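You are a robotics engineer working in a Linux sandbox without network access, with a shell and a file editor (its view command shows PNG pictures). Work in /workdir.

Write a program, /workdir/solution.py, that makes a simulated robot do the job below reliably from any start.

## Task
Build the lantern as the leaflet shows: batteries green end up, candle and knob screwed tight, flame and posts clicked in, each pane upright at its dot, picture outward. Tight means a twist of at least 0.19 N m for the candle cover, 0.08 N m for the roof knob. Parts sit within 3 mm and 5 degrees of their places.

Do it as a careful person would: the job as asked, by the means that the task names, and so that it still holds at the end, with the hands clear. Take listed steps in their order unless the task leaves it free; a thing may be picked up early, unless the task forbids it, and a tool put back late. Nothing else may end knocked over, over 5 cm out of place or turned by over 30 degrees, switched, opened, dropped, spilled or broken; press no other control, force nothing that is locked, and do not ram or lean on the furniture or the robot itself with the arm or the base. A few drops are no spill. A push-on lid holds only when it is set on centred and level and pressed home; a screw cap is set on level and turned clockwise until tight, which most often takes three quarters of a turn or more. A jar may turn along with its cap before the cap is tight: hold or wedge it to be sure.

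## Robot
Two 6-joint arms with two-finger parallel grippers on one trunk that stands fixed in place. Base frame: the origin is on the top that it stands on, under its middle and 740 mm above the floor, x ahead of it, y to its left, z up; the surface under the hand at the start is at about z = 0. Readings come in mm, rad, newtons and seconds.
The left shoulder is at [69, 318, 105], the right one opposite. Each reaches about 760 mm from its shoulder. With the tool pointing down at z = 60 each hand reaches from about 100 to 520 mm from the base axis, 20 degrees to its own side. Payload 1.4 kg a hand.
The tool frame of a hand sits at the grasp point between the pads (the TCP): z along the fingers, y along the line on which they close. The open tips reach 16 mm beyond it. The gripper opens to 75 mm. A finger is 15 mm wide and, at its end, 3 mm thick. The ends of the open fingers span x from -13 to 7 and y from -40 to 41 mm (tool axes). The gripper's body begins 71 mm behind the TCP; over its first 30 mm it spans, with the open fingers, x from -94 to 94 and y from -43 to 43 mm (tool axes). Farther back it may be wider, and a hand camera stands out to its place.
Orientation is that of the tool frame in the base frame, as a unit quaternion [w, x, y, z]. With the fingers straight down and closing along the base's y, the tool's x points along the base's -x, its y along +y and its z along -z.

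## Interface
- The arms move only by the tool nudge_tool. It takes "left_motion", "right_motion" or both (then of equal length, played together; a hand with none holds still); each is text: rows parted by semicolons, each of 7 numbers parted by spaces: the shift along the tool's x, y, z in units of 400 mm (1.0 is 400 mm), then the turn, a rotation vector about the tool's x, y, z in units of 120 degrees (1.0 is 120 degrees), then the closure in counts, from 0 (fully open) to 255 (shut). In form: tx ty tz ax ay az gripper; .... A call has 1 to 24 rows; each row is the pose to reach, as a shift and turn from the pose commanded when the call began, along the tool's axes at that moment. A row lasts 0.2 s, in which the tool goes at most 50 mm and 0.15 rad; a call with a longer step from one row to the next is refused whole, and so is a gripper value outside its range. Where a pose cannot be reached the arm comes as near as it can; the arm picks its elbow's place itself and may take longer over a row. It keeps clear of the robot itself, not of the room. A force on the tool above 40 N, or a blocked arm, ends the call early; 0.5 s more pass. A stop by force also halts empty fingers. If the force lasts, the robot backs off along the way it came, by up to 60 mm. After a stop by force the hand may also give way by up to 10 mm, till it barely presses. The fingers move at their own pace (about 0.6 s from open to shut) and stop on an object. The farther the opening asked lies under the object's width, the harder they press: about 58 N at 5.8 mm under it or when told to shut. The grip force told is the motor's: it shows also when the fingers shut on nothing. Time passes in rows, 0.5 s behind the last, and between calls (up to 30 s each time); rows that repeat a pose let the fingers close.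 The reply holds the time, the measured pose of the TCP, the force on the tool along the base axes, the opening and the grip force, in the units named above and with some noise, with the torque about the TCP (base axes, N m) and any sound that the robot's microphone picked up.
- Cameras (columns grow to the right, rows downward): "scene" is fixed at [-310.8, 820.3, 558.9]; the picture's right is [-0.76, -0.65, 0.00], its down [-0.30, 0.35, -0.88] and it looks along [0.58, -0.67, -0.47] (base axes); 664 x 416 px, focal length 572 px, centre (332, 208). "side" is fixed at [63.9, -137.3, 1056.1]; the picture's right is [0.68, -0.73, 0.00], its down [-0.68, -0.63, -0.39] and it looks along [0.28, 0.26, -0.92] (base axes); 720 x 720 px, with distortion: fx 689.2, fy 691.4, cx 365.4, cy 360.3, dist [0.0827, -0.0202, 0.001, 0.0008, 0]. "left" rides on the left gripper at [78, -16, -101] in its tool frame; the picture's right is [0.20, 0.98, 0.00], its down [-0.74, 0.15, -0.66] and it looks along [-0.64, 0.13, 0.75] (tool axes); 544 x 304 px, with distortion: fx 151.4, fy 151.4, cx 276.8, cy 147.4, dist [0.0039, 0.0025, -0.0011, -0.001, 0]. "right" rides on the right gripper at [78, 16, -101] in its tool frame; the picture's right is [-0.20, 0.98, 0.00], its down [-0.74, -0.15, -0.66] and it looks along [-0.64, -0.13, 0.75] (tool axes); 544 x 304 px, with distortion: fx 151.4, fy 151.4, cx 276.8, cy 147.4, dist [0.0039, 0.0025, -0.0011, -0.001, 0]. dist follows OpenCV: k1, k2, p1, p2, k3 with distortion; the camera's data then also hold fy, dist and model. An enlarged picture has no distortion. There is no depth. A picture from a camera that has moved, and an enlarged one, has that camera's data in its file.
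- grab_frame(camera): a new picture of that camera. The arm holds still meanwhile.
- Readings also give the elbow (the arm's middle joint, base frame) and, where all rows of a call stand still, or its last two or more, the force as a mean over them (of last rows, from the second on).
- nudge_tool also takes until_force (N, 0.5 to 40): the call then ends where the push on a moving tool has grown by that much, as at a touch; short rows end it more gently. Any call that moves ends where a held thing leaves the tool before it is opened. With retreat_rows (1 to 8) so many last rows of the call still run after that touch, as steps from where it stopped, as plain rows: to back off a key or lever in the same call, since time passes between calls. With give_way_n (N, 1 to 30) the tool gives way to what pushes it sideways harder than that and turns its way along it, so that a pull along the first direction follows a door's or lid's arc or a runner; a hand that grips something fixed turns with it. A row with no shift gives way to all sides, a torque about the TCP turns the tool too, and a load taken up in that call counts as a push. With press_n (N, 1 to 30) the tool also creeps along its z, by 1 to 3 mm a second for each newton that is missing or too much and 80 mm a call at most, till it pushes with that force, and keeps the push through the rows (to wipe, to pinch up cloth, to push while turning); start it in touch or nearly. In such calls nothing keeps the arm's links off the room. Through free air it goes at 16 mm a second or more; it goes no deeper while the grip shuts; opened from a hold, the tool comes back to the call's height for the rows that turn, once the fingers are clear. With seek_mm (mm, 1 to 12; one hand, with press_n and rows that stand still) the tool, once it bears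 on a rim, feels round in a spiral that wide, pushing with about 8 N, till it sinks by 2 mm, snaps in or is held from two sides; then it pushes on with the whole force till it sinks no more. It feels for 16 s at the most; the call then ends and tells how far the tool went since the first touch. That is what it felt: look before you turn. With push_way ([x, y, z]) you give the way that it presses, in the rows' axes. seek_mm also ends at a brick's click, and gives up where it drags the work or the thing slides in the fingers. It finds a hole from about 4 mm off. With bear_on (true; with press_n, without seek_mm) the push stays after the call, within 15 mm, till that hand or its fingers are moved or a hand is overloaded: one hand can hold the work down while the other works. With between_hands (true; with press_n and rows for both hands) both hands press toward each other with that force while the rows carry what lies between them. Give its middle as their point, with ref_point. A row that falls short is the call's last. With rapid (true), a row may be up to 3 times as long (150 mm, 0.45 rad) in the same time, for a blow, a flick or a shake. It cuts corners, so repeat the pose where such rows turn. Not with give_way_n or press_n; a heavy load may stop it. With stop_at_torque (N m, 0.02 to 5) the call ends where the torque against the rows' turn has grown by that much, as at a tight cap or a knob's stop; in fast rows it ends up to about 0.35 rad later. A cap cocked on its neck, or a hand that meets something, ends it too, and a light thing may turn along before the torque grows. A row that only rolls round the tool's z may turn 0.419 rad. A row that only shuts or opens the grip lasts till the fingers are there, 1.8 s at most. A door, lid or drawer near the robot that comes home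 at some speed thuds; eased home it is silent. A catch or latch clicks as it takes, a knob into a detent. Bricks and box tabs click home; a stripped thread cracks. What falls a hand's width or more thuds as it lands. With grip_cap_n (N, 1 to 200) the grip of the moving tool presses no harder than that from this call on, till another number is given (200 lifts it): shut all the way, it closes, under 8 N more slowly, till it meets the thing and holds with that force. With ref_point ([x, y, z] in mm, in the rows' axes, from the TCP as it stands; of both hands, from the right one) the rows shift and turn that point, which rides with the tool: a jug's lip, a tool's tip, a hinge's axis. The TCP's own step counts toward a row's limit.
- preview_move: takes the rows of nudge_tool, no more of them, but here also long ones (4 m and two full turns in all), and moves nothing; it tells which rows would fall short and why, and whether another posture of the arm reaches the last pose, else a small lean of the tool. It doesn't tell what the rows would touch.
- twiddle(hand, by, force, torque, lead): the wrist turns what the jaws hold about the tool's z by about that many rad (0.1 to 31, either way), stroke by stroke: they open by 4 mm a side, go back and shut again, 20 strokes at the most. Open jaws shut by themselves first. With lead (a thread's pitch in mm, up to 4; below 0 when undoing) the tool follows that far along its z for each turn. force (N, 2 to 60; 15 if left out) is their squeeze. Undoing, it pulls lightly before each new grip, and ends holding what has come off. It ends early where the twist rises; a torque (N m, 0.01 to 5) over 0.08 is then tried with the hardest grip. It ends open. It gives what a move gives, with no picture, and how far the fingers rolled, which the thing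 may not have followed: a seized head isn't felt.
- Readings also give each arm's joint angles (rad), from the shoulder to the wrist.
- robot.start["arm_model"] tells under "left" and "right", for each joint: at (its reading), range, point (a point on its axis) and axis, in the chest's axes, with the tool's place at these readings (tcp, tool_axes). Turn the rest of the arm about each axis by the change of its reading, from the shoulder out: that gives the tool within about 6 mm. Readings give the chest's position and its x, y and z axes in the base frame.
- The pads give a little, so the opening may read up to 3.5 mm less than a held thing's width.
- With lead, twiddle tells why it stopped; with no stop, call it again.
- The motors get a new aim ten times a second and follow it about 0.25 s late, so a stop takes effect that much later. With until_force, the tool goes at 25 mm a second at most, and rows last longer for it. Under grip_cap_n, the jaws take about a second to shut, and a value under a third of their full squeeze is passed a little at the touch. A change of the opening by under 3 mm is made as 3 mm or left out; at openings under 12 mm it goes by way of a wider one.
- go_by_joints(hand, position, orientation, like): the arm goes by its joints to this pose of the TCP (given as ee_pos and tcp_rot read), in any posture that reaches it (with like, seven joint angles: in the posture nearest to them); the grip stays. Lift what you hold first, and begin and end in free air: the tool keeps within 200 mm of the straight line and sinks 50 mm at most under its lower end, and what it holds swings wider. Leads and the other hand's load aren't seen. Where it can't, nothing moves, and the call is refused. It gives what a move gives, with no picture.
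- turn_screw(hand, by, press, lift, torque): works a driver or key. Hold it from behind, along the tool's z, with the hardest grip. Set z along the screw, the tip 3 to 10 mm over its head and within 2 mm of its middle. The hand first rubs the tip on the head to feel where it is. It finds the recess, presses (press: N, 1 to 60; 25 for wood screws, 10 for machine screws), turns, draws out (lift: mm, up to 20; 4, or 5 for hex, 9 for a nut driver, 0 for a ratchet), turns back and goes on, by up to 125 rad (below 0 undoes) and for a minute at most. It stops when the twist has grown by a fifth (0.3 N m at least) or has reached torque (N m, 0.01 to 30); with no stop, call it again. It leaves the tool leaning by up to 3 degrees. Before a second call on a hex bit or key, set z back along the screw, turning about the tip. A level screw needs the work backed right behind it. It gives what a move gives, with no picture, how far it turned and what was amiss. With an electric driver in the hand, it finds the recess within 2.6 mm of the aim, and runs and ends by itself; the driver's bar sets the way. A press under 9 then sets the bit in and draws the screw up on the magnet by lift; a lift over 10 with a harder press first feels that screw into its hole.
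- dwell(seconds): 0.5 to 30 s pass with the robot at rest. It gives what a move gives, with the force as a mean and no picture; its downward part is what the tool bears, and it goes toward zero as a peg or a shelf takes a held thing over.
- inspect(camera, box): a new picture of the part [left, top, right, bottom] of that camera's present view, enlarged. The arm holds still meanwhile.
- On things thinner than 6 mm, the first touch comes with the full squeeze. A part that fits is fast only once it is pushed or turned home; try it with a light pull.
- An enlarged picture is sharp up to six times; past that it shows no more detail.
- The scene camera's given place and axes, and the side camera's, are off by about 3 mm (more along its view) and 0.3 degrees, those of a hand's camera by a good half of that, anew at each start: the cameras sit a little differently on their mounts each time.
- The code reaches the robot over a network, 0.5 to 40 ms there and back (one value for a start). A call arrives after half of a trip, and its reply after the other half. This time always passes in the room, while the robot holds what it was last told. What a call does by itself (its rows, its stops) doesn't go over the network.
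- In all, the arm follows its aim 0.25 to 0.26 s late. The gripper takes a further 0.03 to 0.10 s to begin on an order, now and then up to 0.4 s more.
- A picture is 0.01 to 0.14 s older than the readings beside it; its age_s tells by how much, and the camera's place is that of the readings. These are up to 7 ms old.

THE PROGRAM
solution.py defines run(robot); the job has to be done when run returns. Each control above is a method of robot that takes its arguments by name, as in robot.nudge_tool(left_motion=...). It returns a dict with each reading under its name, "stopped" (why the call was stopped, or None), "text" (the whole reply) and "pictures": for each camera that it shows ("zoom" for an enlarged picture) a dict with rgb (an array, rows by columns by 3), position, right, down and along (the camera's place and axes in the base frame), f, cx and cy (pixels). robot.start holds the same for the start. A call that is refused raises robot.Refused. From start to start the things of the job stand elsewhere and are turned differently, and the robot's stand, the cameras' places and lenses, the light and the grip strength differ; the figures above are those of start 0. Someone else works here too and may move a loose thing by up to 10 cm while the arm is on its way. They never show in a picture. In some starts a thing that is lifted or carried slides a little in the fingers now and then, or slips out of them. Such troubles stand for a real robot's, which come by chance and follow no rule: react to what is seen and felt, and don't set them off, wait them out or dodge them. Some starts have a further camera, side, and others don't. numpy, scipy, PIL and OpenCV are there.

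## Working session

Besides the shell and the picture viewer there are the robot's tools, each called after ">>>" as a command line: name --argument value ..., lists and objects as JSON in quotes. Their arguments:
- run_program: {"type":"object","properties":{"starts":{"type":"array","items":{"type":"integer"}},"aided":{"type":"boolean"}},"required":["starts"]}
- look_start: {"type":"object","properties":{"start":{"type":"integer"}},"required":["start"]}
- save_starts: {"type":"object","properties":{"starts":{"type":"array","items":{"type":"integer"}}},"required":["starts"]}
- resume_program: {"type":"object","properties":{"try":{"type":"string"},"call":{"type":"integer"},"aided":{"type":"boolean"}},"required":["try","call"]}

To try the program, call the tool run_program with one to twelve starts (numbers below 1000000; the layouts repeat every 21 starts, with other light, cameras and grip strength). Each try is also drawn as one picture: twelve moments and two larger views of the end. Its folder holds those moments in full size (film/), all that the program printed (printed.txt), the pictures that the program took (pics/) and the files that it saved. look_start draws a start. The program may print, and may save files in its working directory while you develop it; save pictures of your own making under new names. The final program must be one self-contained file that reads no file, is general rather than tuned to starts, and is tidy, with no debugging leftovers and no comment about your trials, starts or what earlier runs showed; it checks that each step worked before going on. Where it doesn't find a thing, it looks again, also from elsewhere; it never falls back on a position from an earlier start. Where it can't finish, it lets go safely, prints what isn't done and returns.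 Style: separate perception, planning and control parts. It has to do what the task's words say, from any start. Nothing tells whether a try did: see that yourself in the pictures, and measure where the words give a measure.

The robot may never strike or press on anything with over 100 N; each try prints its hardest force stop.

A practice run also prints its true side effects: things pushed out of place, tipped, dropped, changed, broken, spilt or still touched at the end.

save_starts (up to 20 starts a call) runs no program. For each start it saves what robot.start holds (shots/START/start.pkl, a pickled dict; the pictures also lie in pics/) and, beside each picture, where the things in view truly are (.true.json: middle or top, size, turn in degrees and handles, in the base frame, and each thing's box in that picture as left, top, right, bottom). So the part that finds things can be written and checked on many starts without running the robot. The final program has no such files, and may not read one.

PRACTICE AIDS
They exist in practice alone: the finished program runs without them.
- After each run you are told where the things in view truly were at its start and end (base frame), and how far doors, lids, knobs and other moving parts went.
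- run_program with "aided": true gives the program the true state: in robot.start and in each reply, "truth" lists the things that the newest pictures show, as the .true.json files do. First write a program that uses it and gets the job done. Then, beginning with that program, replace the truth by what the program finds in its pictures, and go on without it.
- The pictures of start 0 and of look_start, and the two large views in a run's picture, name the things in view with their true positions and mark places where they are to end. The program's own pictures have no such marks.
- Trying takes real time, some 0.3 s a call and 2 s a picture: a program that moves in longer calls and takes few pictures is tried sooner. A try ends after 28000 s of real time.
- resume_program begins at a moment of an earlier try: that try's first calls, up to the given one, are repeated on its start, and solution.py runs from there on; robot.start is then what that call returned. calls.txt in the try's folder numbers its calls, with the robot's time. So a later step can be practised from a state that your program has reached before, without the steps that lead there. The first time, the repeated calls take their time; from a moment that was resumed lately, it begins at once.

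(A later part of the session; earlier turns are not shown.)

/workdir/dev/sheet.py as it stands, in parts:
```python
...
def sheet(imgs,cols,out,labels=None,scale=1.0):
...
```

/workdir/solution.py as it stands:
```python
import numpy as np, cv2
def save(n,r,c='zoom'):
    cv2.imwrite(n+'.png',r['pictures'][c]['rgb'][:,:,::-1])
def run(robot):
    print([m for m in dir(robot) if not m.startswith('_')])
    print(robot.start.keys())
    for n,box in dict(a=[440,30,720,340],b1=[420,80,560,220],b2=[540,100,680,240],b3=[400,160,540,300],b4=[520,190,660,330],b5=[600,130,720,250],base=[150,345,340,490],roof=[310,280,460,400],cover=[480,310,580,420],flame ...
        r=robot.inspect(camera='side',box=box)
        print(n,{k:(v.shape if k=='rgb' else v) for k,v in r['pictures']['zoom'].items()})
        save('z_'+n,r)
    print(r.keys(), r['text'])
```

View /workdir/view/a.png

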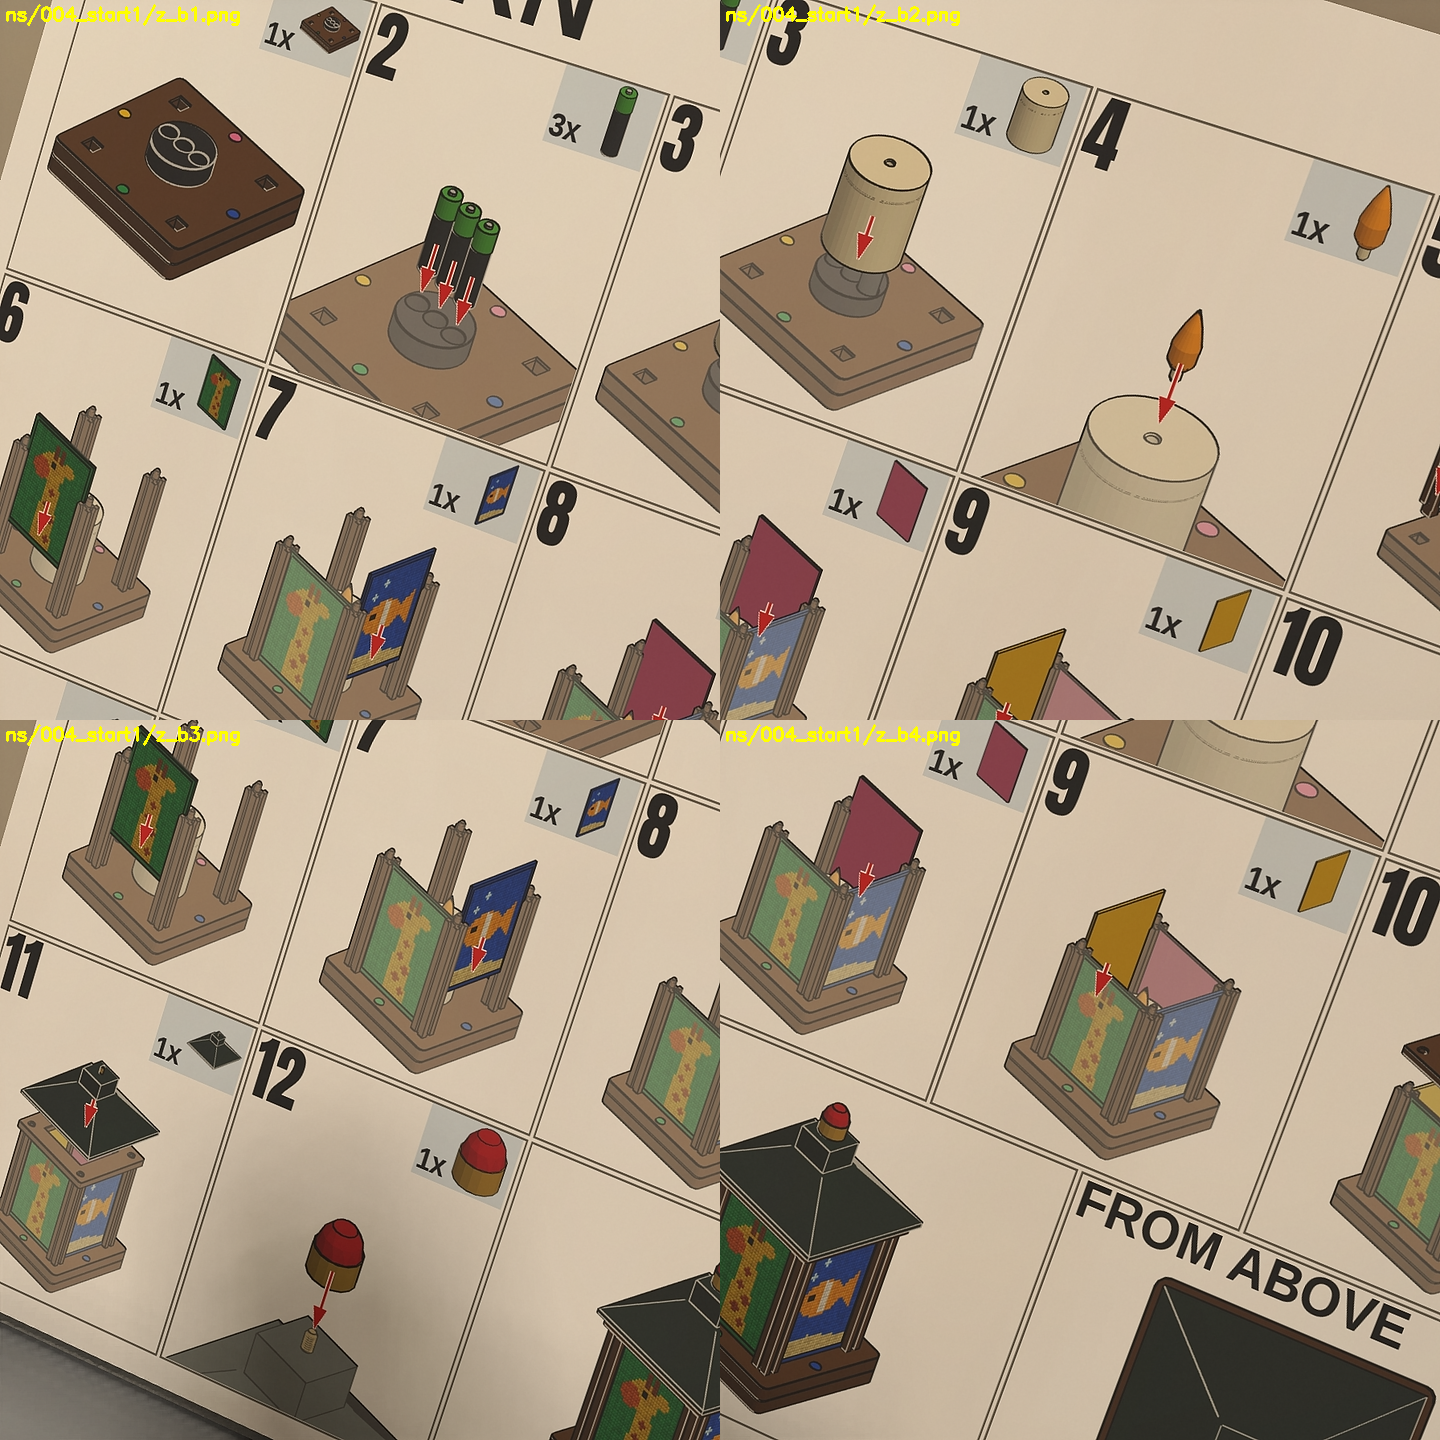

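View /workdir/view/b.png

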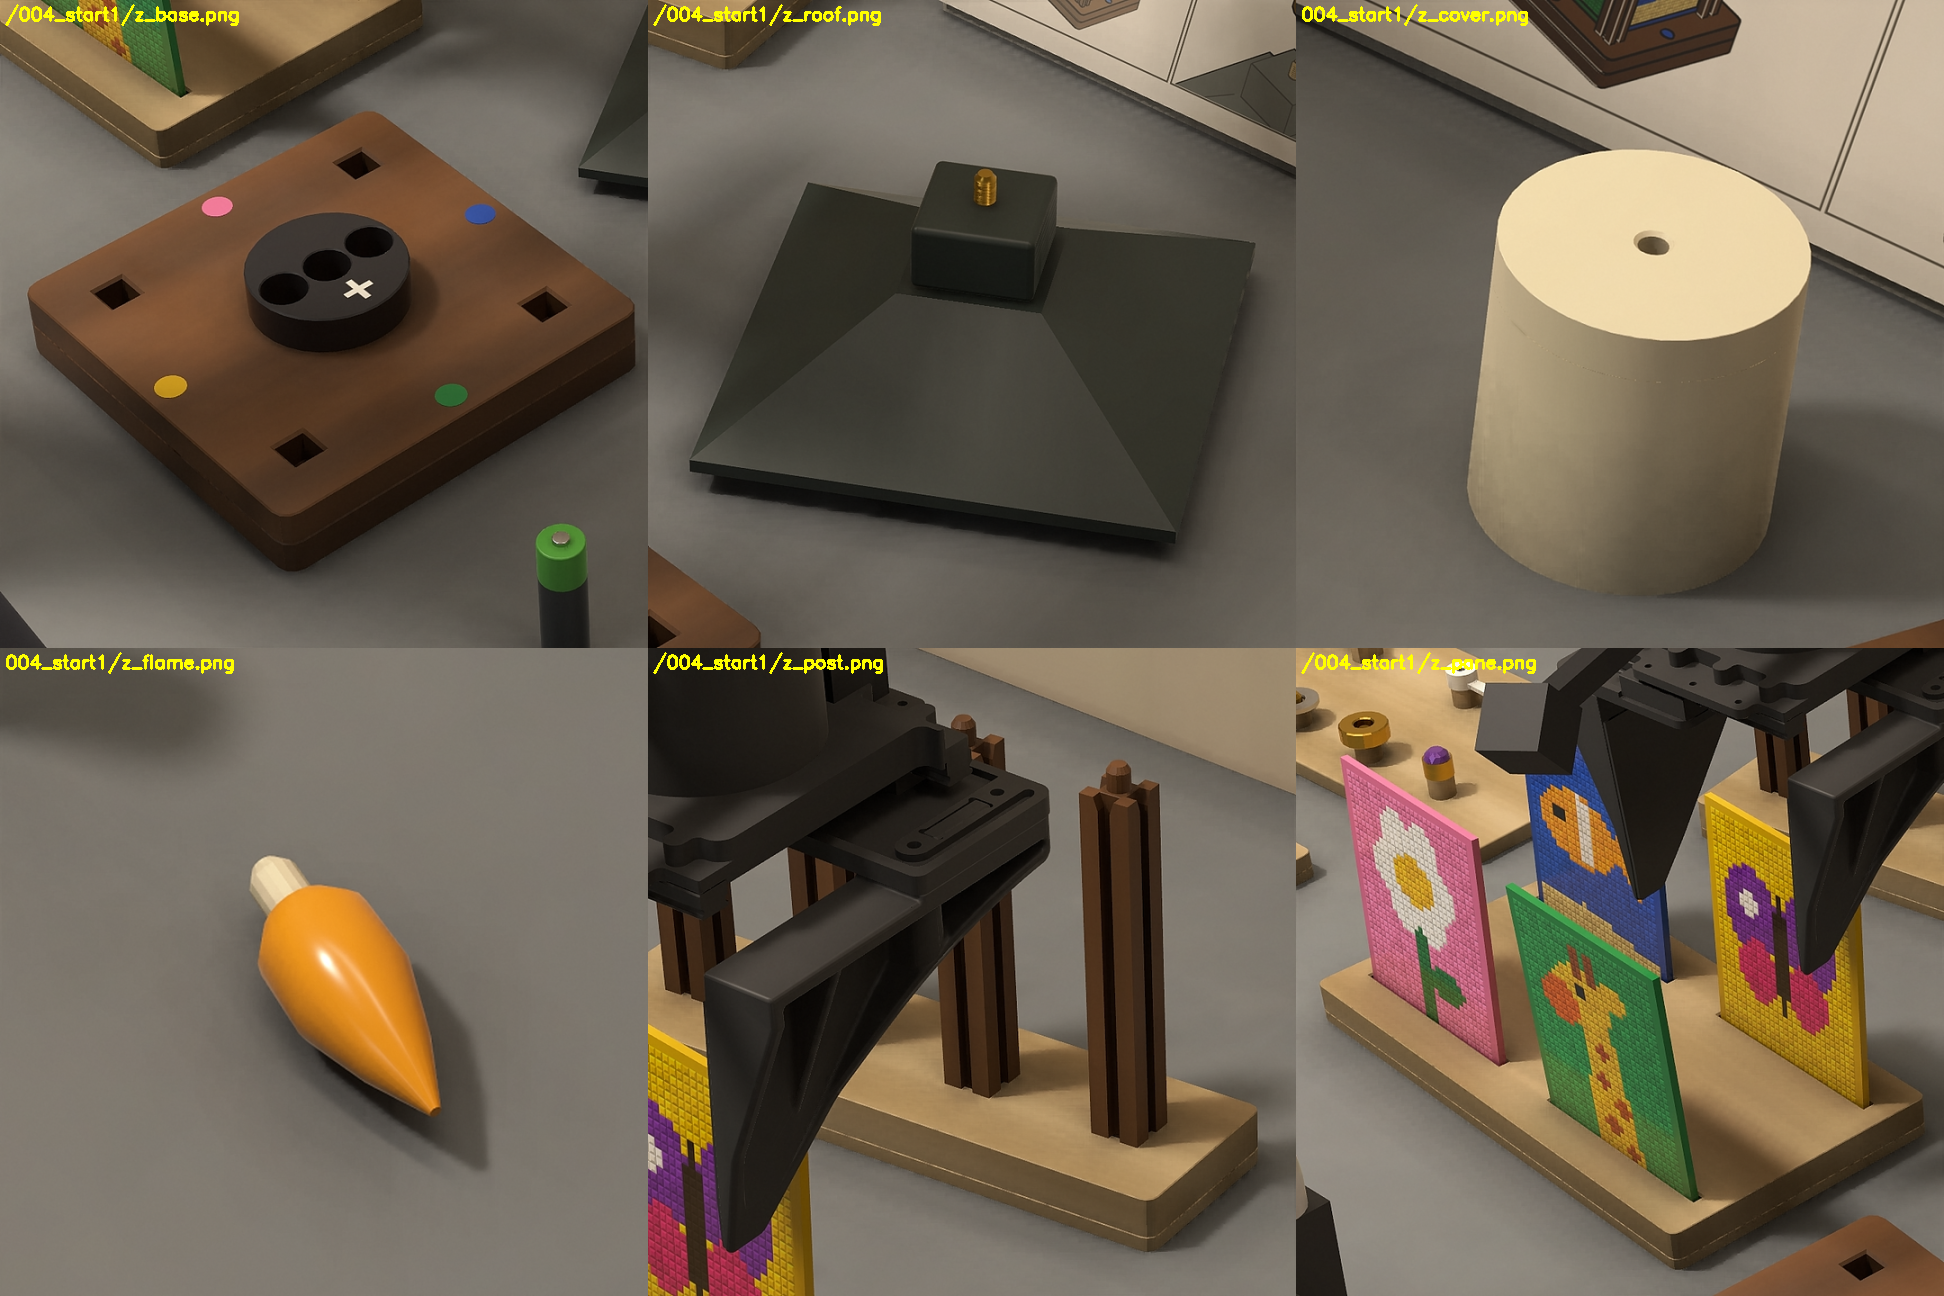

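```bash
cd /workdir; cat runs/004_start1/calls.txt | head -5; python3 - <<'E'
import pickle,numpy as np
from scipy.spatial.transform import Rotation as Ro
np.set_printoptions(precision=3,suppress=True,linewidth=160)
def zero(m,q0):
    P=np.array(m['point'],float);A=np.array(m['axis'],float);tcp=np.array(m['tcp'],float);R=np.array(m['tool_axes']).T
    for j in range(7):
        if j==2: continue
        A[j]/=np.linalg.norm(A[j])
        r=Ro.from_rotvec(A[j]*(q0[j]-m['at'][j])).as_matrix()
        P[j+1:]=(P[j+1:]-P[j])@r.T+P[j];A[j+1:]=A[j+1:]@r.T;tcp=r@(tcp-P[j])+P[j];R=r@R
    return P,A,tcp,R
for i in (0,4,13):
  s=pickle.load(open(f'shots/{i}/start.pkl','rb'))
  for h in ('left','right'):
    P,A,tcp,R=zero(s['arm_model'][h],[0,0,0,np.pi/2,np.pi/2,np.pi/2,0])
    print(i,h,np.c_[P,A][[0,1,3,4,5,6]].tolist().__repr__()[:0]);print(np.c_[P,A][[0,1,3,4,5,6]] if i==0 else P[[3,4,5,6]].ravel());print(tcp,R.ravel())
E
```

```text
1 0.1 s inspect
2 0.1 s inspect
3 0.2 s inspect
4 0.2 s inspect
5 0.3 s inspect
0 left 
[[ 60.    300.    -40.9     0.      0.     -1.   ]
 [ 79.953 299.97    0.     -0.      1.      0.   ]
 [ 79.942 299.99  264.085  -0.      1.      0.   ]
 [324.934 299.992 323.991  -0.      1.      0.   ]
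 [364.516 299.979 250.069   1.      0.     -0.   ]
 [324.989 299.974 214.788   0.     -0.      1.   ]]
[280.988 299.958  83.717] [-1. -0. -0. -0.  1.  0.  0. -0. -1.]
0 right 
[[  60.    -300.     -40.9      0.       0.       1.   ]
 [  80.001 -299.929    0.      -0.       1.       0.   ]
 [  79.919 -299.991  264.038   -0.       1.      -0.   ]
 [ 324.975 -300.017  324.056   -0.       1.      -0.   ]
 [ 364.464 -299.958  249.981   -1.      -0.      -0.   ]
 [ 324.981 -300.019  214.709    0.       0.      -1.   ]]
[ 281.003 -299.997   83.762] [-1. -0.  0. -0.  1.  0. -0.  0. -1.]
4 left 
[ 79.962 299.968 264.065 324.932 299.974 324.049 364.51  299.946 250.022 324.995 299.968 214.723]
[281.034 300.02   83.798] [-1.  0.  0.  0.  1. -0. -0. -0. -1.]
4 right 
[  80.016 -299.967  264.039  324.945 -299.973  324.093  364.518 -299.982  250.115  324.932 -300.029  214.746]
[ 281.03  -300.036   83.81 ] [-1. -0.  0. -0.  1.  0. -0.  0. -1.]
13 left 
[ 79.97  299.972 264.061 324.944 300.021 324.116 364.475 299.97  250.127 324.979 299.949 214.816]
[280.965 299.957  83.784] [-1. -0.  0. -0.  1. -0. -0.  0. -1.]
13 right 
[  80.026 -299.949  263.996  325.071 -300.027  323.995  364.547 -300.062  250.016  324.969 -299.982  214.753]
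[ 281.03  -300.02    83.741] [-1.  0. -0.  0.  1.  0.  0.  0. -1.]
```

```bash
cd /workdir; cat > dev/k0.py <<'E'
import numpy as np, cv2, pickle, time, os, sys
from scipy.spatial.transform import Rotation as Ro
np.set_printoptions(precision=3,suppress=True,linewidth=200)
def rx(a): c,s=np.cos(a),np.sin(a); return np.array([[1,0,0],[0,c,-s],[0,s,c]])
def ry(a): c,s=np.cos(a),np.sin(a); return np.array([[c,0,s],[0,1,0],[-s,0,c]])
def rz(a): c,s=np.cos(a),np.sin(a); return np.array([[c,-s,0],[s,c,0],[0,0,1]])
def pose(R,p):
    T=np.eye(4);T[:3,:3]=R;T[:3,3]=p;return T
R0=np.diag([-1.,1,-1]); OFF=np.array([44,0,166.3]); FORE=np.hypot(245,60); FA=np.arctan2(60,245)
SG={'left':1,'right':-1}
def canon(h,j):
    m=-SG[h]; return np.array([m*j[0],j[1],j[3],j[4],m*(j[5]-np.pi/2),m*j[6]])
def fk(h,q):
    Z=rz(q[0]); a=q[1]+q[2]+q[3]-np.pi; e=q[1]+q[2]-FA
    r=20+264*np.sin(q[1])+FORE*np.sin(e)-74*np.sin(a); z=105+264*np.cos(q[1])+FORE*np.cos(e)-74*np.cos(a)
    R=Z@ry(a)@rx(-q[4])@rz(-q[5])@R0
    return pose(R,np.array([60,300*SG[h],0])+Z@[r,0,z]+R@OFF)
def ik(h,T):
    R=T[:3,:3];W=T[:3,3]-R@OFF-[60,300*SG[h],0]
    q1=np.arctan2(W[1],W[0]);M=rz(-q1)@R@R0
    b=np.arcsin(-M[1,2]);a=np.arctan2(M[0,2],M[2,2]);c=np.arctan2(M[1,0],M[1,1])
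    r=np.hypot(W[0],W[1])+74*np.sin(a)-20;z=W[2]+74*np.cos(a)-105
    k=(r*r+z*z-264**2-FORE**2)/(2*264*FORE)
    if abs(k)>1: return None
    e=np.arccos(k);q2=np.arctan2(r,z)-np.arctan2(FORE*np.sin(e),264+FORE*np.cos(e));q3=e+FA
    return np.array([q1,q2,q3,a+np.pi-q2-q3,-b,-c])
def meas(r,h):
    w,x,y,z=r[h+'_tcp_rot'];return pose(Ro.from_quat([x,y,z,w]).as_matrix(),r[h+'_ee_pos'])
def rows(C,Ts,g):
    out=[]
    for T in Ts:
        D=np.linalg.inv(C)@T
        out.append(' '.join('%.6f'%v for v in [*(D[:3,3]/400),*(Ro.from_matrix(D[:3,:3]).as_rotvec()/np.radians(120))])+' %d'%g)
    return '; '.join(out)
def quat(R):
    x,y,z,w=Ro.from_matrix(R).as_quat();return [w,x,y,z]
def strip(r): return {k:v for k,v in r.items() if k not in('pictures','truth','text')}
E
cat dev/k0.py > solution.py; cat >> solution.py <<'E'
def run(robot):
    h='right';log=[]
    print(os.getcwd())
    s=robot.start
    print(fk(h,canon(h,s[h+'_joint angles']))-meas(s,h)); print(fk('left',canon('left',s['left_joint angles']))-meas(s,'left'))
    C=pose(R0@ry(-0.3),[330,-300,170]); q0=ik(h,C); print(q0)
    t=time.time()
    r=robot.go_by_joints(hand=h,position=C[:3,3].tolist(),orientation=quat(C[:3,:3])); print(r['text'],r.keys(),time.time()-t)
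    def go(qs,tag):
        nonlocal C
        Ts=[fk(h,q) for q in qs];t=time.time()
        r=robot.nudge_tool(**{h+'_motion':rows(C,Ts,0)});C=Ts[-1]
        qm=canon(h,r[h+'_joint angles']);log.append((tag,np.array(qs),strip(r)))
        print(tag,(qs[-1]-q0)*1000,'err',np.round((qm-qs[-1])*1000),r[h+'_force'],r['time_s'],round(time.time()-t,2),list(r.get('pictures',{})),r['stopped'])
        return r
    r=go([q0],'still');print(r['text'])
    r=go([q0]*5,'still');print(r['text'])
    for d in (0.01,0.02,0.03,0.05,0.08,0.05,0.04,0.03,0.02,0.0,-0.04,0):
        q=q0+d*np.array([1,1,-1,1,1,1]);qp=ik(h,C)
        go([qp+(q-qp)*k/3 for k in (1,2,3)],'step')
    r=robot.dwell(seconds=5);print(np.round((canon(h,r[h+'_joint angles'])-q0)*1000),r['text'])
    for n in (1,-1):
        go([q0+n*0.04*(-0.75)**k*np.array([1,1,-1,1,1,1])*0.6 for k in range(12)]+[q0],'dither')
    print(robot.preview_move(right_motion=rows(C,[pose(R0,[330,-300,300])],0))['text'])
    for c in ('right','scene'):
        t=time.time();r=robot.grab_frame(camera=c);print(r.keys(),r['text'],time.time()-t)
    t=time.time();r=robot.inspect(camera='right',box=[220,90,340,180]);print(time.time()-t,{k:(v.shape if k=='rgb' else v) for k,v in r['pictures']['zoom'].items()})
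    t=time.time();r=robot.inspect(camera='right',box=[200,60,360,220]);print(time.time()-t,{k:(v.shape if k=='rgb' else v) for k,v in r['pictures']['zoom'].items()})
    t=time.time();r=robot.inspect(camera='right',box=[250,100,300,150]);print(time.time()-t,{k:(v.shape if k=='rgb' else v) for k,v in r['pictures']['zoom'].items()})
    t=time.time();r=robot.inspect(camera='scene',box=[250,100,350,200]);print(time.time()-t,{k:(v.shape if k=='rgb' else v) for k,v in r['pictures']['zoom'].items()})
    pickle.dump(log,open('log.pkl','wb'))
E
```

```text
(no output)
```

>>> run_program --starts '[1]'

```text
start 1: the program ran to its end; ended at 29 s after 25 calls; force stops 0; side effects: none; picture: runs/005_start1/film.png
truly, at the start (base frame, mm): lantern base middle [233.0, 188.0, 19.0], turned -8.0 degrees; battery middle [181.0, 44.0, 25.0], turned 73.0 degrees; battery middle [129.0, 14.0, 25.0], turned 53.0 degrees; battery middle [331.0, -78.0, 25.0], turned -104.0 degrees; giraffe pane middle [286.0, 352.0, 60.0], turned -96.0 degrees; fish pane middle [382.0, 463.0, 60.0], turned -96.0 degrees; flower pane middle [302.0, 470.0, 60.0], turned -96.0 degrees; butterfly pane middle [370.0, 343.0, 60.0], turned -96.0 degrees; top frame middle [442.0, -164.0, 22.0], turned -119.0 degrees; lantern roof middle [432.0, 150.0, 35.0], turned -154.0 degrees; candle cover middle [473.0, -23.0, 31.0], turned -11.0 degrees; flame tip middle [124.0, -56.0, 6.0], turned 68.0 degrees; lantern post middle [509.0, 490.0, 71.0], turned -82.0 degrees; lantern post middle [516.0, 438.0, 71.0], turned -82.0 degrees; lantern post middle [523.0, 387.0, 71.0], turned -82.0 degrees; lantern post middle [530.0, 335.0, 71.0], turned -82.0 degrees
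truly, at the end (base frame, mm): lantern base middle [233.0, 188.0, 19.0], turned -8.0 degrees; battery middle [181.0, 44.0, 25.0], turned 73.0 degrees; battery middle [129.0, 14.0, 25.0], turned 53.0 degrees; battery middle [331.0, -78.0, 25.0], turned -104.0 degrees; giraffe pane middle [286.0, 352.0, 60.0], turned -96.0 degrees; fish pane middle [382.0, 463.0, 60.0], turned -96.0 degrees; flower pane middle [302.0, 470.0, 60.0], turned -96.0 degrees; butterfly pane middle [370.0, 343.0, 60.0], turned -96.0 degrees; top frame middle [442.0, -164.0, 22.0], turned -119.0 degrees; lantern roof middle [432.0, 150.0, 35.0], turned -154.0 degrees; candle cover middle [473.0, -23.0, 31.0], turned -11.0 degrees; flame tip middle [124.0, -56.0, 6.0], turned 68.0 degrees; lantern post middle [509.0, 490.0, 71.0], turned -82.0 degrees; lantern post middle [516.0, 438.0, 71.0], turned -82.0 degrees; lantern post middle [523.0, 387.0, 71.0], turned -82.0 degrees; lantern post middle [530.0, 335.0, 71.0], turned -82.0 degrees
.] err [ 0. -5.  7. -6.  0. -2.] [-4.0, -0.2, -3.7] 16.9 0.65 [] None
[ 0. -5.  9. -4.  0. -2.] time_s: 22.4
left_ee_pos: [303.7, 296.8, 142.8]
left_tcp_rot: [-0.012, 0.001, 1.0, -0.003]
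left_force: [-0.5, -0.1, 0.2]
left_mean force: [0.08, -0.05, -0.02]
left_ft_torque: [-0.04, 0.01, 0.0]
left_width: 74.9
left_grip_force: 0.1
left_joint angles: [0.009, 0.082, 0.0, 1.674, 1.41, 1.566, 0.007]
left_elbow: [101.9, 299.9, 368.0]
right_ee_pos: [329.1, -299.8, 169.2]
right_tcp_rot: [0.15, -0.001, 0.989, 0.0]
right_force: [-0.8, -0.3, -1.5]
right_mean force: [-1.09, -0.46, -1.04]
right_ft_torque: [-0.01, -0.01, 0.01]
right_width: 74.9
right_grip_force: 0.0
right_joint angles: [0.0, -0.108, 0.0, 1.744, 1.206, 1.571, -0.002]
right_elbow: [50.9, -300.1, 366.9]
chest position: [0.1, -0.0, 105.0]
chest axes: [[1.0, 0.0, 0.0], [0.0, 1.0, 0.0], [0.0, 0.0, 1.0]]
dither [0. 0. 0. 0. 0. 0.] err [-2.  2. -4.  3. -4. -3.] [-0.9, 0.1, -0.9] 25.5 1.81 [] None
dither [0. 0. 0. 0. 0. 0.] err [-2.  0.  0.  0.  2.  0.] [0.3, -0.8, -0.6] 28.6 1.63 [] None
right hand would fall short: row 1 (row 1: joint 4 at its end (1 is at the shoulder); short by 81.0 mm and 0.192 rad; no clear posture reaches the last pose from here; it does with the tool turned by [0.0, -0.524, 0.0] rad about the base axes)
dict_keys(['stopped', 'text', 'taken', 'pictures']) taken 0.3984718322753906
dict_keys(['stopped', 'text', 'taken', 'pictures']) taken 0.3911855220794678
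0.3019101619720459 {'position': array([ 226.1, -283. ,  244. ]), 'right': array([0.197, 0.979, 0.059]), 'down': array([ 0.51 , -0.153,  0.846]), 'along': array([ 0.837, -0.136, -0.53 ]), 'f': 517.3, 'cx': 260.7, 'cy': 195.7, 'age_s': 0.056, 'rgb': (307, 544, 3)}
0.3006446361541748 {'position': array([ 226.1, -283. ,  244. ]), 'right': array([0.197, 0.979, 0.059]), 'down': array([ 0.51 , -0.153,  0.846]), 'along': array([ 0.837, -0.136, -0.53 ]), 'f': 291.2, 'cx': 265.5, 'cy': 167.3, 'age_s': 0.032, 'rgb': (307, 544, 3)}
0.27182579040527344 {'position': array([ 226.1, -283. ,  244. ]), 'right': array([0.197, 0.979, 0.059]), 'down': array([ 0.51 , -0.153,  0.846]), 'along': array([ 0.837, -0.136, -0.53 ]), 'f': 931.3, 'cx': 282.9, 'cy': 291.0, 'age_s': 0.052, 'rgb': (307, 544, 3)}
0.36264634132385254 {'position': array([ 142.3, 1002.5,  396. ]), 'right': array([-0.977, -0.214,  0.   ]), 'down': array([-0.062,  0.283, -0.957]), 'along': array([ 0.205, -0.935, -0.29 ]), 'f': 2377.3, 'cx': 465.1, 'cy': 449.3, 'age_s': 0.05, 'rgb': (416, 664, 3)}
```

```bash
cd /workdir; cat $(ls -d runs/* | tail -1)/printed.txt
```

```text
/workdir/runs/005_start1
[[ 0.     0.    -0.    -0.057]
 [ 0.     0.    -0.     0.316]
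 [ 0.    -0.     0.    -0.465]
 [ 0.     0.     0.     0.   ]]
[[ 0.    -0.    -0.    -0.087]
 [-0.     0.     0.001 -0.298]
 [ 0.     0.001  0.     0.02 ]
 [ 0.     0.     0.     0.   ]]
[ 0.    -0.103  1.735  1.21   0.    -0.   ]
time_s: 1.1
left_ee_pos: [303.7, 296.8, 142.8]
left_tcp_rot: [-0.012, 0.001, 1.0, -0.003]
left_force: [0.2, 0.3, 0.5]
left_ft_torque: [0.0, 0.0, -0.03]
left_width: 74.9
left_grip_force: 0.0
left_joint angles: [0.009, 0.082, 0.0, 1.674, 1.41, 1.566, 0.007]
left_elbow: [101.9, 299.9, 368.0]
right_ee_pos: [329.8, -299.5, 170.2]
right_tcp_rot: [0.148, 0.0, 0.989, 0.0]
right_force: [1.9, 0.9, 2.0]
right_ft_torque: [0.0, 0.04, 0.02]
right_width: 74.9
right_grip_force: 0.1
right_joint angles: [0.002, -0.101, 0.0, 1.731, 1.215, 1.573, 0.003]
right_elbow: [52.8, -300.1, 367.8]
chest position: [0.1, -0.0, 105.0]
chest axes: [[1.0, 0.0, 0.0], [0.0, 1.0, 0.0], [0.0, 0.0, 1.0]] dict_keys(['stopped', 'text', 'time_s', 'left_ee_pos', 'left_tcp_rot', 'left_force', 'left_ft_torque', 'left_width', 'left_grip_force', 'left_joint angles', 'left_elbow', 'right_ee_pos', 'right_tcp_rot', 'right_force', 'right_ft_torque', 'right_width', 'right_grip_force', 'right_joint angles', 'right_elbow', 'chest position', 'chest axes', 'pictures']) 0.6366777420043945
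still [0. 0. 0. 0. 0. 0.] err [ 3.  2. -2.  5.  0.  3.] [0.9, 0.5, 0.8] 1.9 0.37 [] None
time_s: 1.9
left_ee_pos: [303.7, 296.8, 142.8]
left_tcp_rot: [-0.012, 0.001, 1.0, -0.003]
left_force: [0.3, -0.4, -0.5]
left_mean force: [-0.19, 0.07, 0.04]
left_ft_torque: [-0.01, 0.0, 0.01]
left_width: 74.9
left_grip_force: 0.0
left_joint angles: [0.009, 0.082, 0.0, 1.674, 1.41, 1.566, 0.007]
left_elbow: [101.9, 299.9, 368.0]
right_ee_pos: [329.3, -299.4, 169.7]
right_tcp_rot: [0.147, 0.0, 0.989, 0.0]
right_force: [0.9, 0.5, 0.8]
right_mean force: [1.55, -0.04, 1.71]
right_ft_torque: [0.0, 0.0, 0.0]
right_width: 74.9
right_grip_force: 0.1
right_joint angles: [0.003, -0.101, 0.0, 1.733, 1.215, 1.571, 0.003]
right_elbow: [52.8, -300.1, 367.8]
right joints allow a turn about the tool's z of: [2.094, -2.094]
chest position: [0.1, -0.0, 105.0]
chest axes: [[1.0, 0.0, 0.0], [0.0, 1.0, 0.0], [0.0, 0.0, 1.0]]
still [0. 0. 0. 0. 0. 0.] err [ 3.  2. -2.  5.  0.  3.] [1.6, 0.0, 0.4] 3.4 0.68 [] None
time_s: 3.4
left_ee_pos: [303.7, 296.8, 142.8]
left_tcp_rot: [-0.012, 0.001, 1.0, -0.003]
left_force: [-0.1, -0.3, -0.8]
left_mean force: [0.19, 0.12, 0.42]
left_ft_torque: [-0.01, 0.01, -0.01]
left_width: 74.9
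left_grip_force: 0.1
left_joint angles: [0.009, 0.082, 0.0, 1.674, 1.41, 1.566, 0.007]
left_elbow: [101.9, 299.9, 368.0]
right_ee_pos: [329.3, -299.4, 169.7]
right_tcp_rot: [0.147, 0.0, 0.989, 0.0]
right_force: [1.6, 0.0, 0.4]
right_mean force: [1.28, 0.31, 0.72]
right_ft_torque: [0.01, 0.01, 0.0]
right_width: 74.9
right_grip_force: 0.0
right_joint angles: [0.003, -0.101, 0.0, 1.733, 1.215, 1.571, 0.003]
right_elbow: [52.8, -300.1, 367.8]
right joints allow a turn about the tool's z of: [2.094, -2.094]
chest position: [0.1, -0.0, 105.0]
chest axes: [[1.0, 0.0, 0.0], [0.0, 1.0, 0.0], [0.0, 0.0, 1.0]]
step [ 10.  10. -10.  10.  10.  10.] err [ 2.  0. -2.  2.  0. -3.] [2.4, 0.1, 0.9] 4.5 0.57 [] None
step [ 20.  20. -20.  20.  20.  20.] err [ -6.  -4.   4.  -1. -10.  -6.] [0.0, 0.2, 0.6] 5.6 0.61 [] None
step [ 30.  30. -30.  30.  30.  30.] err [-6. -9.  9. -8. -9. -7.] [2.8, -0.7, 2.2] 6.8 0.7 [] None
step [ 50.  50. -50.  50.  50.  50.] err [-6. -5.  8. -5. -8. -3.] [-1.9, -0.3, -1.1] 7.9 0.62 [] None
step [ 80.  80. -80.  80.  80.  80.] err [-3. -1.  5. -4. -7. -7.] [-2.3, -1.0, -0.9] 9.0 0.6 [] None
step [ 50.  50. -50.  50.  50.  50.] err [ 1.  8. -6.  4.  0.  2.] [0.7, 0.9, 0.9] 10.1 0.6 [] None
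step [ 40.  40. -40.  40.  40.  40.] err [ 5.  5. -6.  5.  3.  4.] [4.1, -1.9, 2.2] 11.2 0.67 [] None
step [ 30.  30. -30.  30.  30.  30.] err [ 0.  7. -3.  6.  1.  3.] [1.9, 0.2, 0.4] 12.4 0.77 [] None
step [ 20.  20. -20.  20.  20.  20.] err [10.  8. -8.  4.  9. 10.] [0.2, 0.6, 0.6] 13.5 0.65 [] None
step [0. 0. 0. 0. 0. 0.] err [ 3.  4. -4.  5.  3.  5.] [1.4, 1.0, 0.4] 14.6 0.65 [] None
step [-40. -40.  40. -40. -40. -40.] err [2. 0. 0. 3. 1. 2.] [5.0, 1.2, 3.2] 15.7 0.66 [] None
step [0. 0. 0. 0. 0. 0.] err [ 0. -5.  7. -6.  0. -2.] [-4.0, -0.2, -3.7] 16.9 0.65 [] None
[ 0. -5.  9. -4.  0. -2.] time_s: 22.4
left_ee_pos: [303.7, 296.8, 142.8]
left_tcp_rot: [-0.012, 0.001, 1.0, -0.003]
left_force: [-0.5, -0.1, 0.2]
left_mean force: [0.08, -0.05, -0.02]
left_ft_torque: [-0.04, 0.01, 0.0]
left_width: 74.9
left_grip_force: 0.1
left_joint angles: [0.009, 0.082, 0.0, 1.674, 1.41, 1.566, 0.007]
left_elbow: [101.9, 299.9, 368.0]
right_ee_pos: [329.1, -299.8, 169.2]
right_tcp_rot: [0.15, -0.001, 0.989, 0.0]
right_force: [-0.8, -0.3, -1.5]
right_mean force: [-1.09, -0.46, -1.04]
right_ft_torque: [-0.01, -0.01, 0.01]
right_width: 74.9
right_grip_force: 0.0
right_joint angles: [0.0, -0.108, 0.0, 1.744, 1.206, 1.571, -0.002]
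right_elbow: [50.9, -300.1, 366.9]
chest position: [0.1, -0.0, 105.0]
chest axes: [[1.0, 0.0, 0.0], [0.0, 1.0, 0.0], [0.0, 0.0, 1.0]]
dither [0. 0. 0. 0. 0. 0.] err [-2.  2. -4.  3. -4. -3.] [-0.9, 0.1, -0.9] 25.5 1.81 [] None
dither [0. 0. 0. 0. 0. 0.] err [-2.  0.  0.  0.  2.  0.] [0.3, -0.8, -0.6] 28.6 1.63 [] None
right hand would fall short: row 1 (row 1: joint 4 at its end (1 is at the shoulder); short by 81.0 mm and 0.192 rad; no clear posture reaches the last pose from here; it does with the tool turned by [0.0, -0.524, 0.0] rad about the base axes)
dict_keys(['stopped', 'text', 'taken', 'pictures']) taken 0.3984718322753906
dict_keys(['stopped', 'text', 'taken', 'pictures']) taken 0.3911855220794678
0.3019101619720459 {'position': array([ 226.1, -283. ,  244. ]), 'right': array([0.197, 0.979, 0.059]), 'down': array([ 0.51 , -0.153,  0.846]), 'along': array([ 0.837, -0.136, -0.53 ]), 'f': 517.3, 'cx': 260.7, 'cy': 195.7, 'age_s': 0.056, 'rgb': (307, 544, 3)}
0.3006446361541748 {'position': array([ 226.1, -283. ,  244. ]), 'right': array([0.197, 0.979, 0.059]), 'down': array([ 0.51 , -0.153,  0.846]), 'along': array([ 0.837, -0.136, -0.53 ]), 'f': 291.2, 'cx': 265.5, 'cy': 167.3, 'age_s': 0.032, 'rgb': (307, 544, 3)}
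0.27182579040527344 {'position': array([ 226.1, -283. ,  244. ]), 'right': array([0.197, 0.979, 0.059]), 'down': array([ 0.51 , -0.153,  0.846]), 'along': array([ 0.837, -0.136, -0.53 ]), 'f': 931.3, 'cx': 282.9, 'cy': 291.0, 'age_s': 0.052, 'rgb': (307, 544, 3)}
0.36264634132385254 {'position': array([ 142.3, 1002.5,  396. ]), 'right': array([-0.977, -0.214,  0.   ]), 'down': array([-0.062,  0.283, -0.957]), 'along': array([ 0.205, -0.935, -0.29 ]), 'f': 2377.3, 'cx': 465.1, 'cy': 449.3, 'age_s': 0.05, 'rgb': (416, 664, 3)}
```

```bash
cd /workdir
cat > dev/vz.py <<'E'
import json,cv2,numpy as np
def load(p):
    c=json.load(open(p.replace('.png','.json')));c['bgr']=cv2.imread(p);return c
def proj(c,P):
    R=np.array([c['right'],c['down'],c['along']]);X=(np.asarray(P,float)-c['position'])@R.T
    x,y=X[...,0]/X[...,2],X[...,1]/X[...,2]
    if 'dist' in c:
        k1,k2,p1,p2,k3=c['dist'];r=x*x+y*y;g=1+k1*r+k2*r*r+k3*r**3
        x,y=x*g+2*p1*x*y+p2*(r+2*x*x),y*g+p1*(r+2*y*y)+2*p2*x*y
    return np.stack([c['f']*x+c['cx']-.5,c.get('fy',c['f'])*y+c['cy']-.5],-1)
def rect(c,o,ex,ey,half,s,grid=10):
    u=np.arange(-half*s,half*s+1)/s;U,V=np.meshgrid(u,-u)
    P=np.array(o)+U[...,None]*ex+V[...,None]*ey;m=proj(c,P).astype(np.float32)
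    im=cv2.remap(c['bgr'],m[...,0],m[...,1],cv2.INTER_CUBIC)
    im=(255*(im/255.)**0.7).astype(np.uint8)
    if grid:
        ov=im.copy()
        for g in range(-(half//grid)*grid,half+1,grid):
            k=int((g+half)*s);cv2.line(ov,(k,0),(k,im.shape[0]),(255,255,0),1);cv2.line(ov,(0,k),(im.shape[0],k),(255,255,0),1)
        im=cv2.addWeighted(im,.75,ov,.25,0)
    return im
E
cat dev/k0.py > solution.py; cat >> solution.py <<'E'
def run(robot):
    log=[];G={'left':0,'right':0}
    def goto(h,C):
        r=robot.go_by_joints(hand=h,position=C[:3,3].tolist(),orientation=quat(C[:3,:3]))
        return r
    def shot(h,tag,r,P=None,rad=100):
        p=robot.grab_frame(camera=h)['pictures'][h]
        z=None
        if P is not None:
            X=np.array([p['right'],p['down'],p['along']])@(np.array(P)-p['position']);u=X[0]/X[2]*p['f']+p['cx'];v=X[1]/X[2]*p['f']+p['cy'];w=rad/X[2]*p['f']*1.15
            z=robot.inspect(camera=h,box=[int(max(0,u-w)),int(max(0,v-w)),int(min(544,u+w)),int(min(304,v+w))])['pictures']['zoom']
        log.append(dict(h=h,tag=tag,r=strip(r),p=p,z=z))
    B=np.array([254,-158,24.]) if robot.start['left_ee_pos'][1]<300 and robot.start['left_ee_pos'][0]>390 else None
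    B=np.array([t for t in robot.start['truth'] if t['name']=='lantern base'][0]['centre']) if isinstance(robot.start['truth'],list) else None
    if B is None: print(robot.start['truth']);return
    rng=np.random.default_rng(0)
    LO=np.array([-2.5,-1.45,.1,-1.45,-1.3,-1.95]);HI=np.array([2.5,1.9,2.9,1.5,1.3,1.95])
    goto('left',fk('left',np.array([0.5,-.4,1.9,1.2,0,0])))
    goto('right',fk('right',np.array([-0.5,-.4,1.9,1.2,0,0])))
    for h in('left','right'):
        qs=[]
        while len(qs)<40:
            q=rng.uniform(LO,HI);T=fk(h,q)
            cp=T[:3,:3]@[78,-16*SG[h],-101]+T[:3,3];al=T[:3,:3]@[-.64,.13*SG[h],.75]
            d=B-cp;D=np.linalg.norm(d);X=T[:3,:3].T@d
            if T[2,3]<165 or cp[2]<190 or D>360 or T[0,3]>400 or T[0,3]<130 or -d[2]/D<.6 or T[2,2]>-.4 or cp[0]<100:continue
            a=np.degrees(np.arctan2(-X[0],X[2]))
            if a>22 or a<8 or abs(X[1])/D>.45 or abs(ik(h,T)-q).max()>1e-3: continue
            qs.append(q)
        cur=canon(h,robot.dwell(seconds=.5)[h+'_joint angles']);C=fk(h,cur);goto(h,C)
        while qs:
            k=np.argmin([np.abs(q-cur).max() for q in qs]);q=qs.pop(k)
            n=int(np.abs(q-cur).max()/.04)+3
            Ts=[fk(h,cur+(q-cur)*i/n) for i in range(1,n+1)]
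            if min(T[2,3] for T in Ts)<155: continue
            for i in range(0,n,24):
                r=robot.nudge_tool(**{h+'_motion':rows(C,Ts[i:i+24],0)});C=Ts[i:i+24][-1]
            cur=q;print(h,q,np.round((canon(h,r[h+'_joint angles'])-q)*1000),r['stopped'])
            shot(h,'base',r,B)
        goto(h,fk(h,np.array([0.5*SG[h],-.4,1.9,1.2,0,0])))
    pickle.dump(log,open('log.pkl','wb'))
E
python3 - <<'E'
import sys; sys.path.insert(0,'dev')
from vz import *;from sheet import *
c=load('runs/004_start1/pics/007_zoom.png');a=np.radians(-8);ex=np.array([np.cos(a),np.sin(a),0]);ey=np.array([-np.sin(a),np.cos(a),0])
sheet([rect(c,[233,188,24],ex,ey,80,5),rect(c,[233,188,38],ex,ey,40,10)],2,'view/a.png')
E
```

```text
(no output)
```

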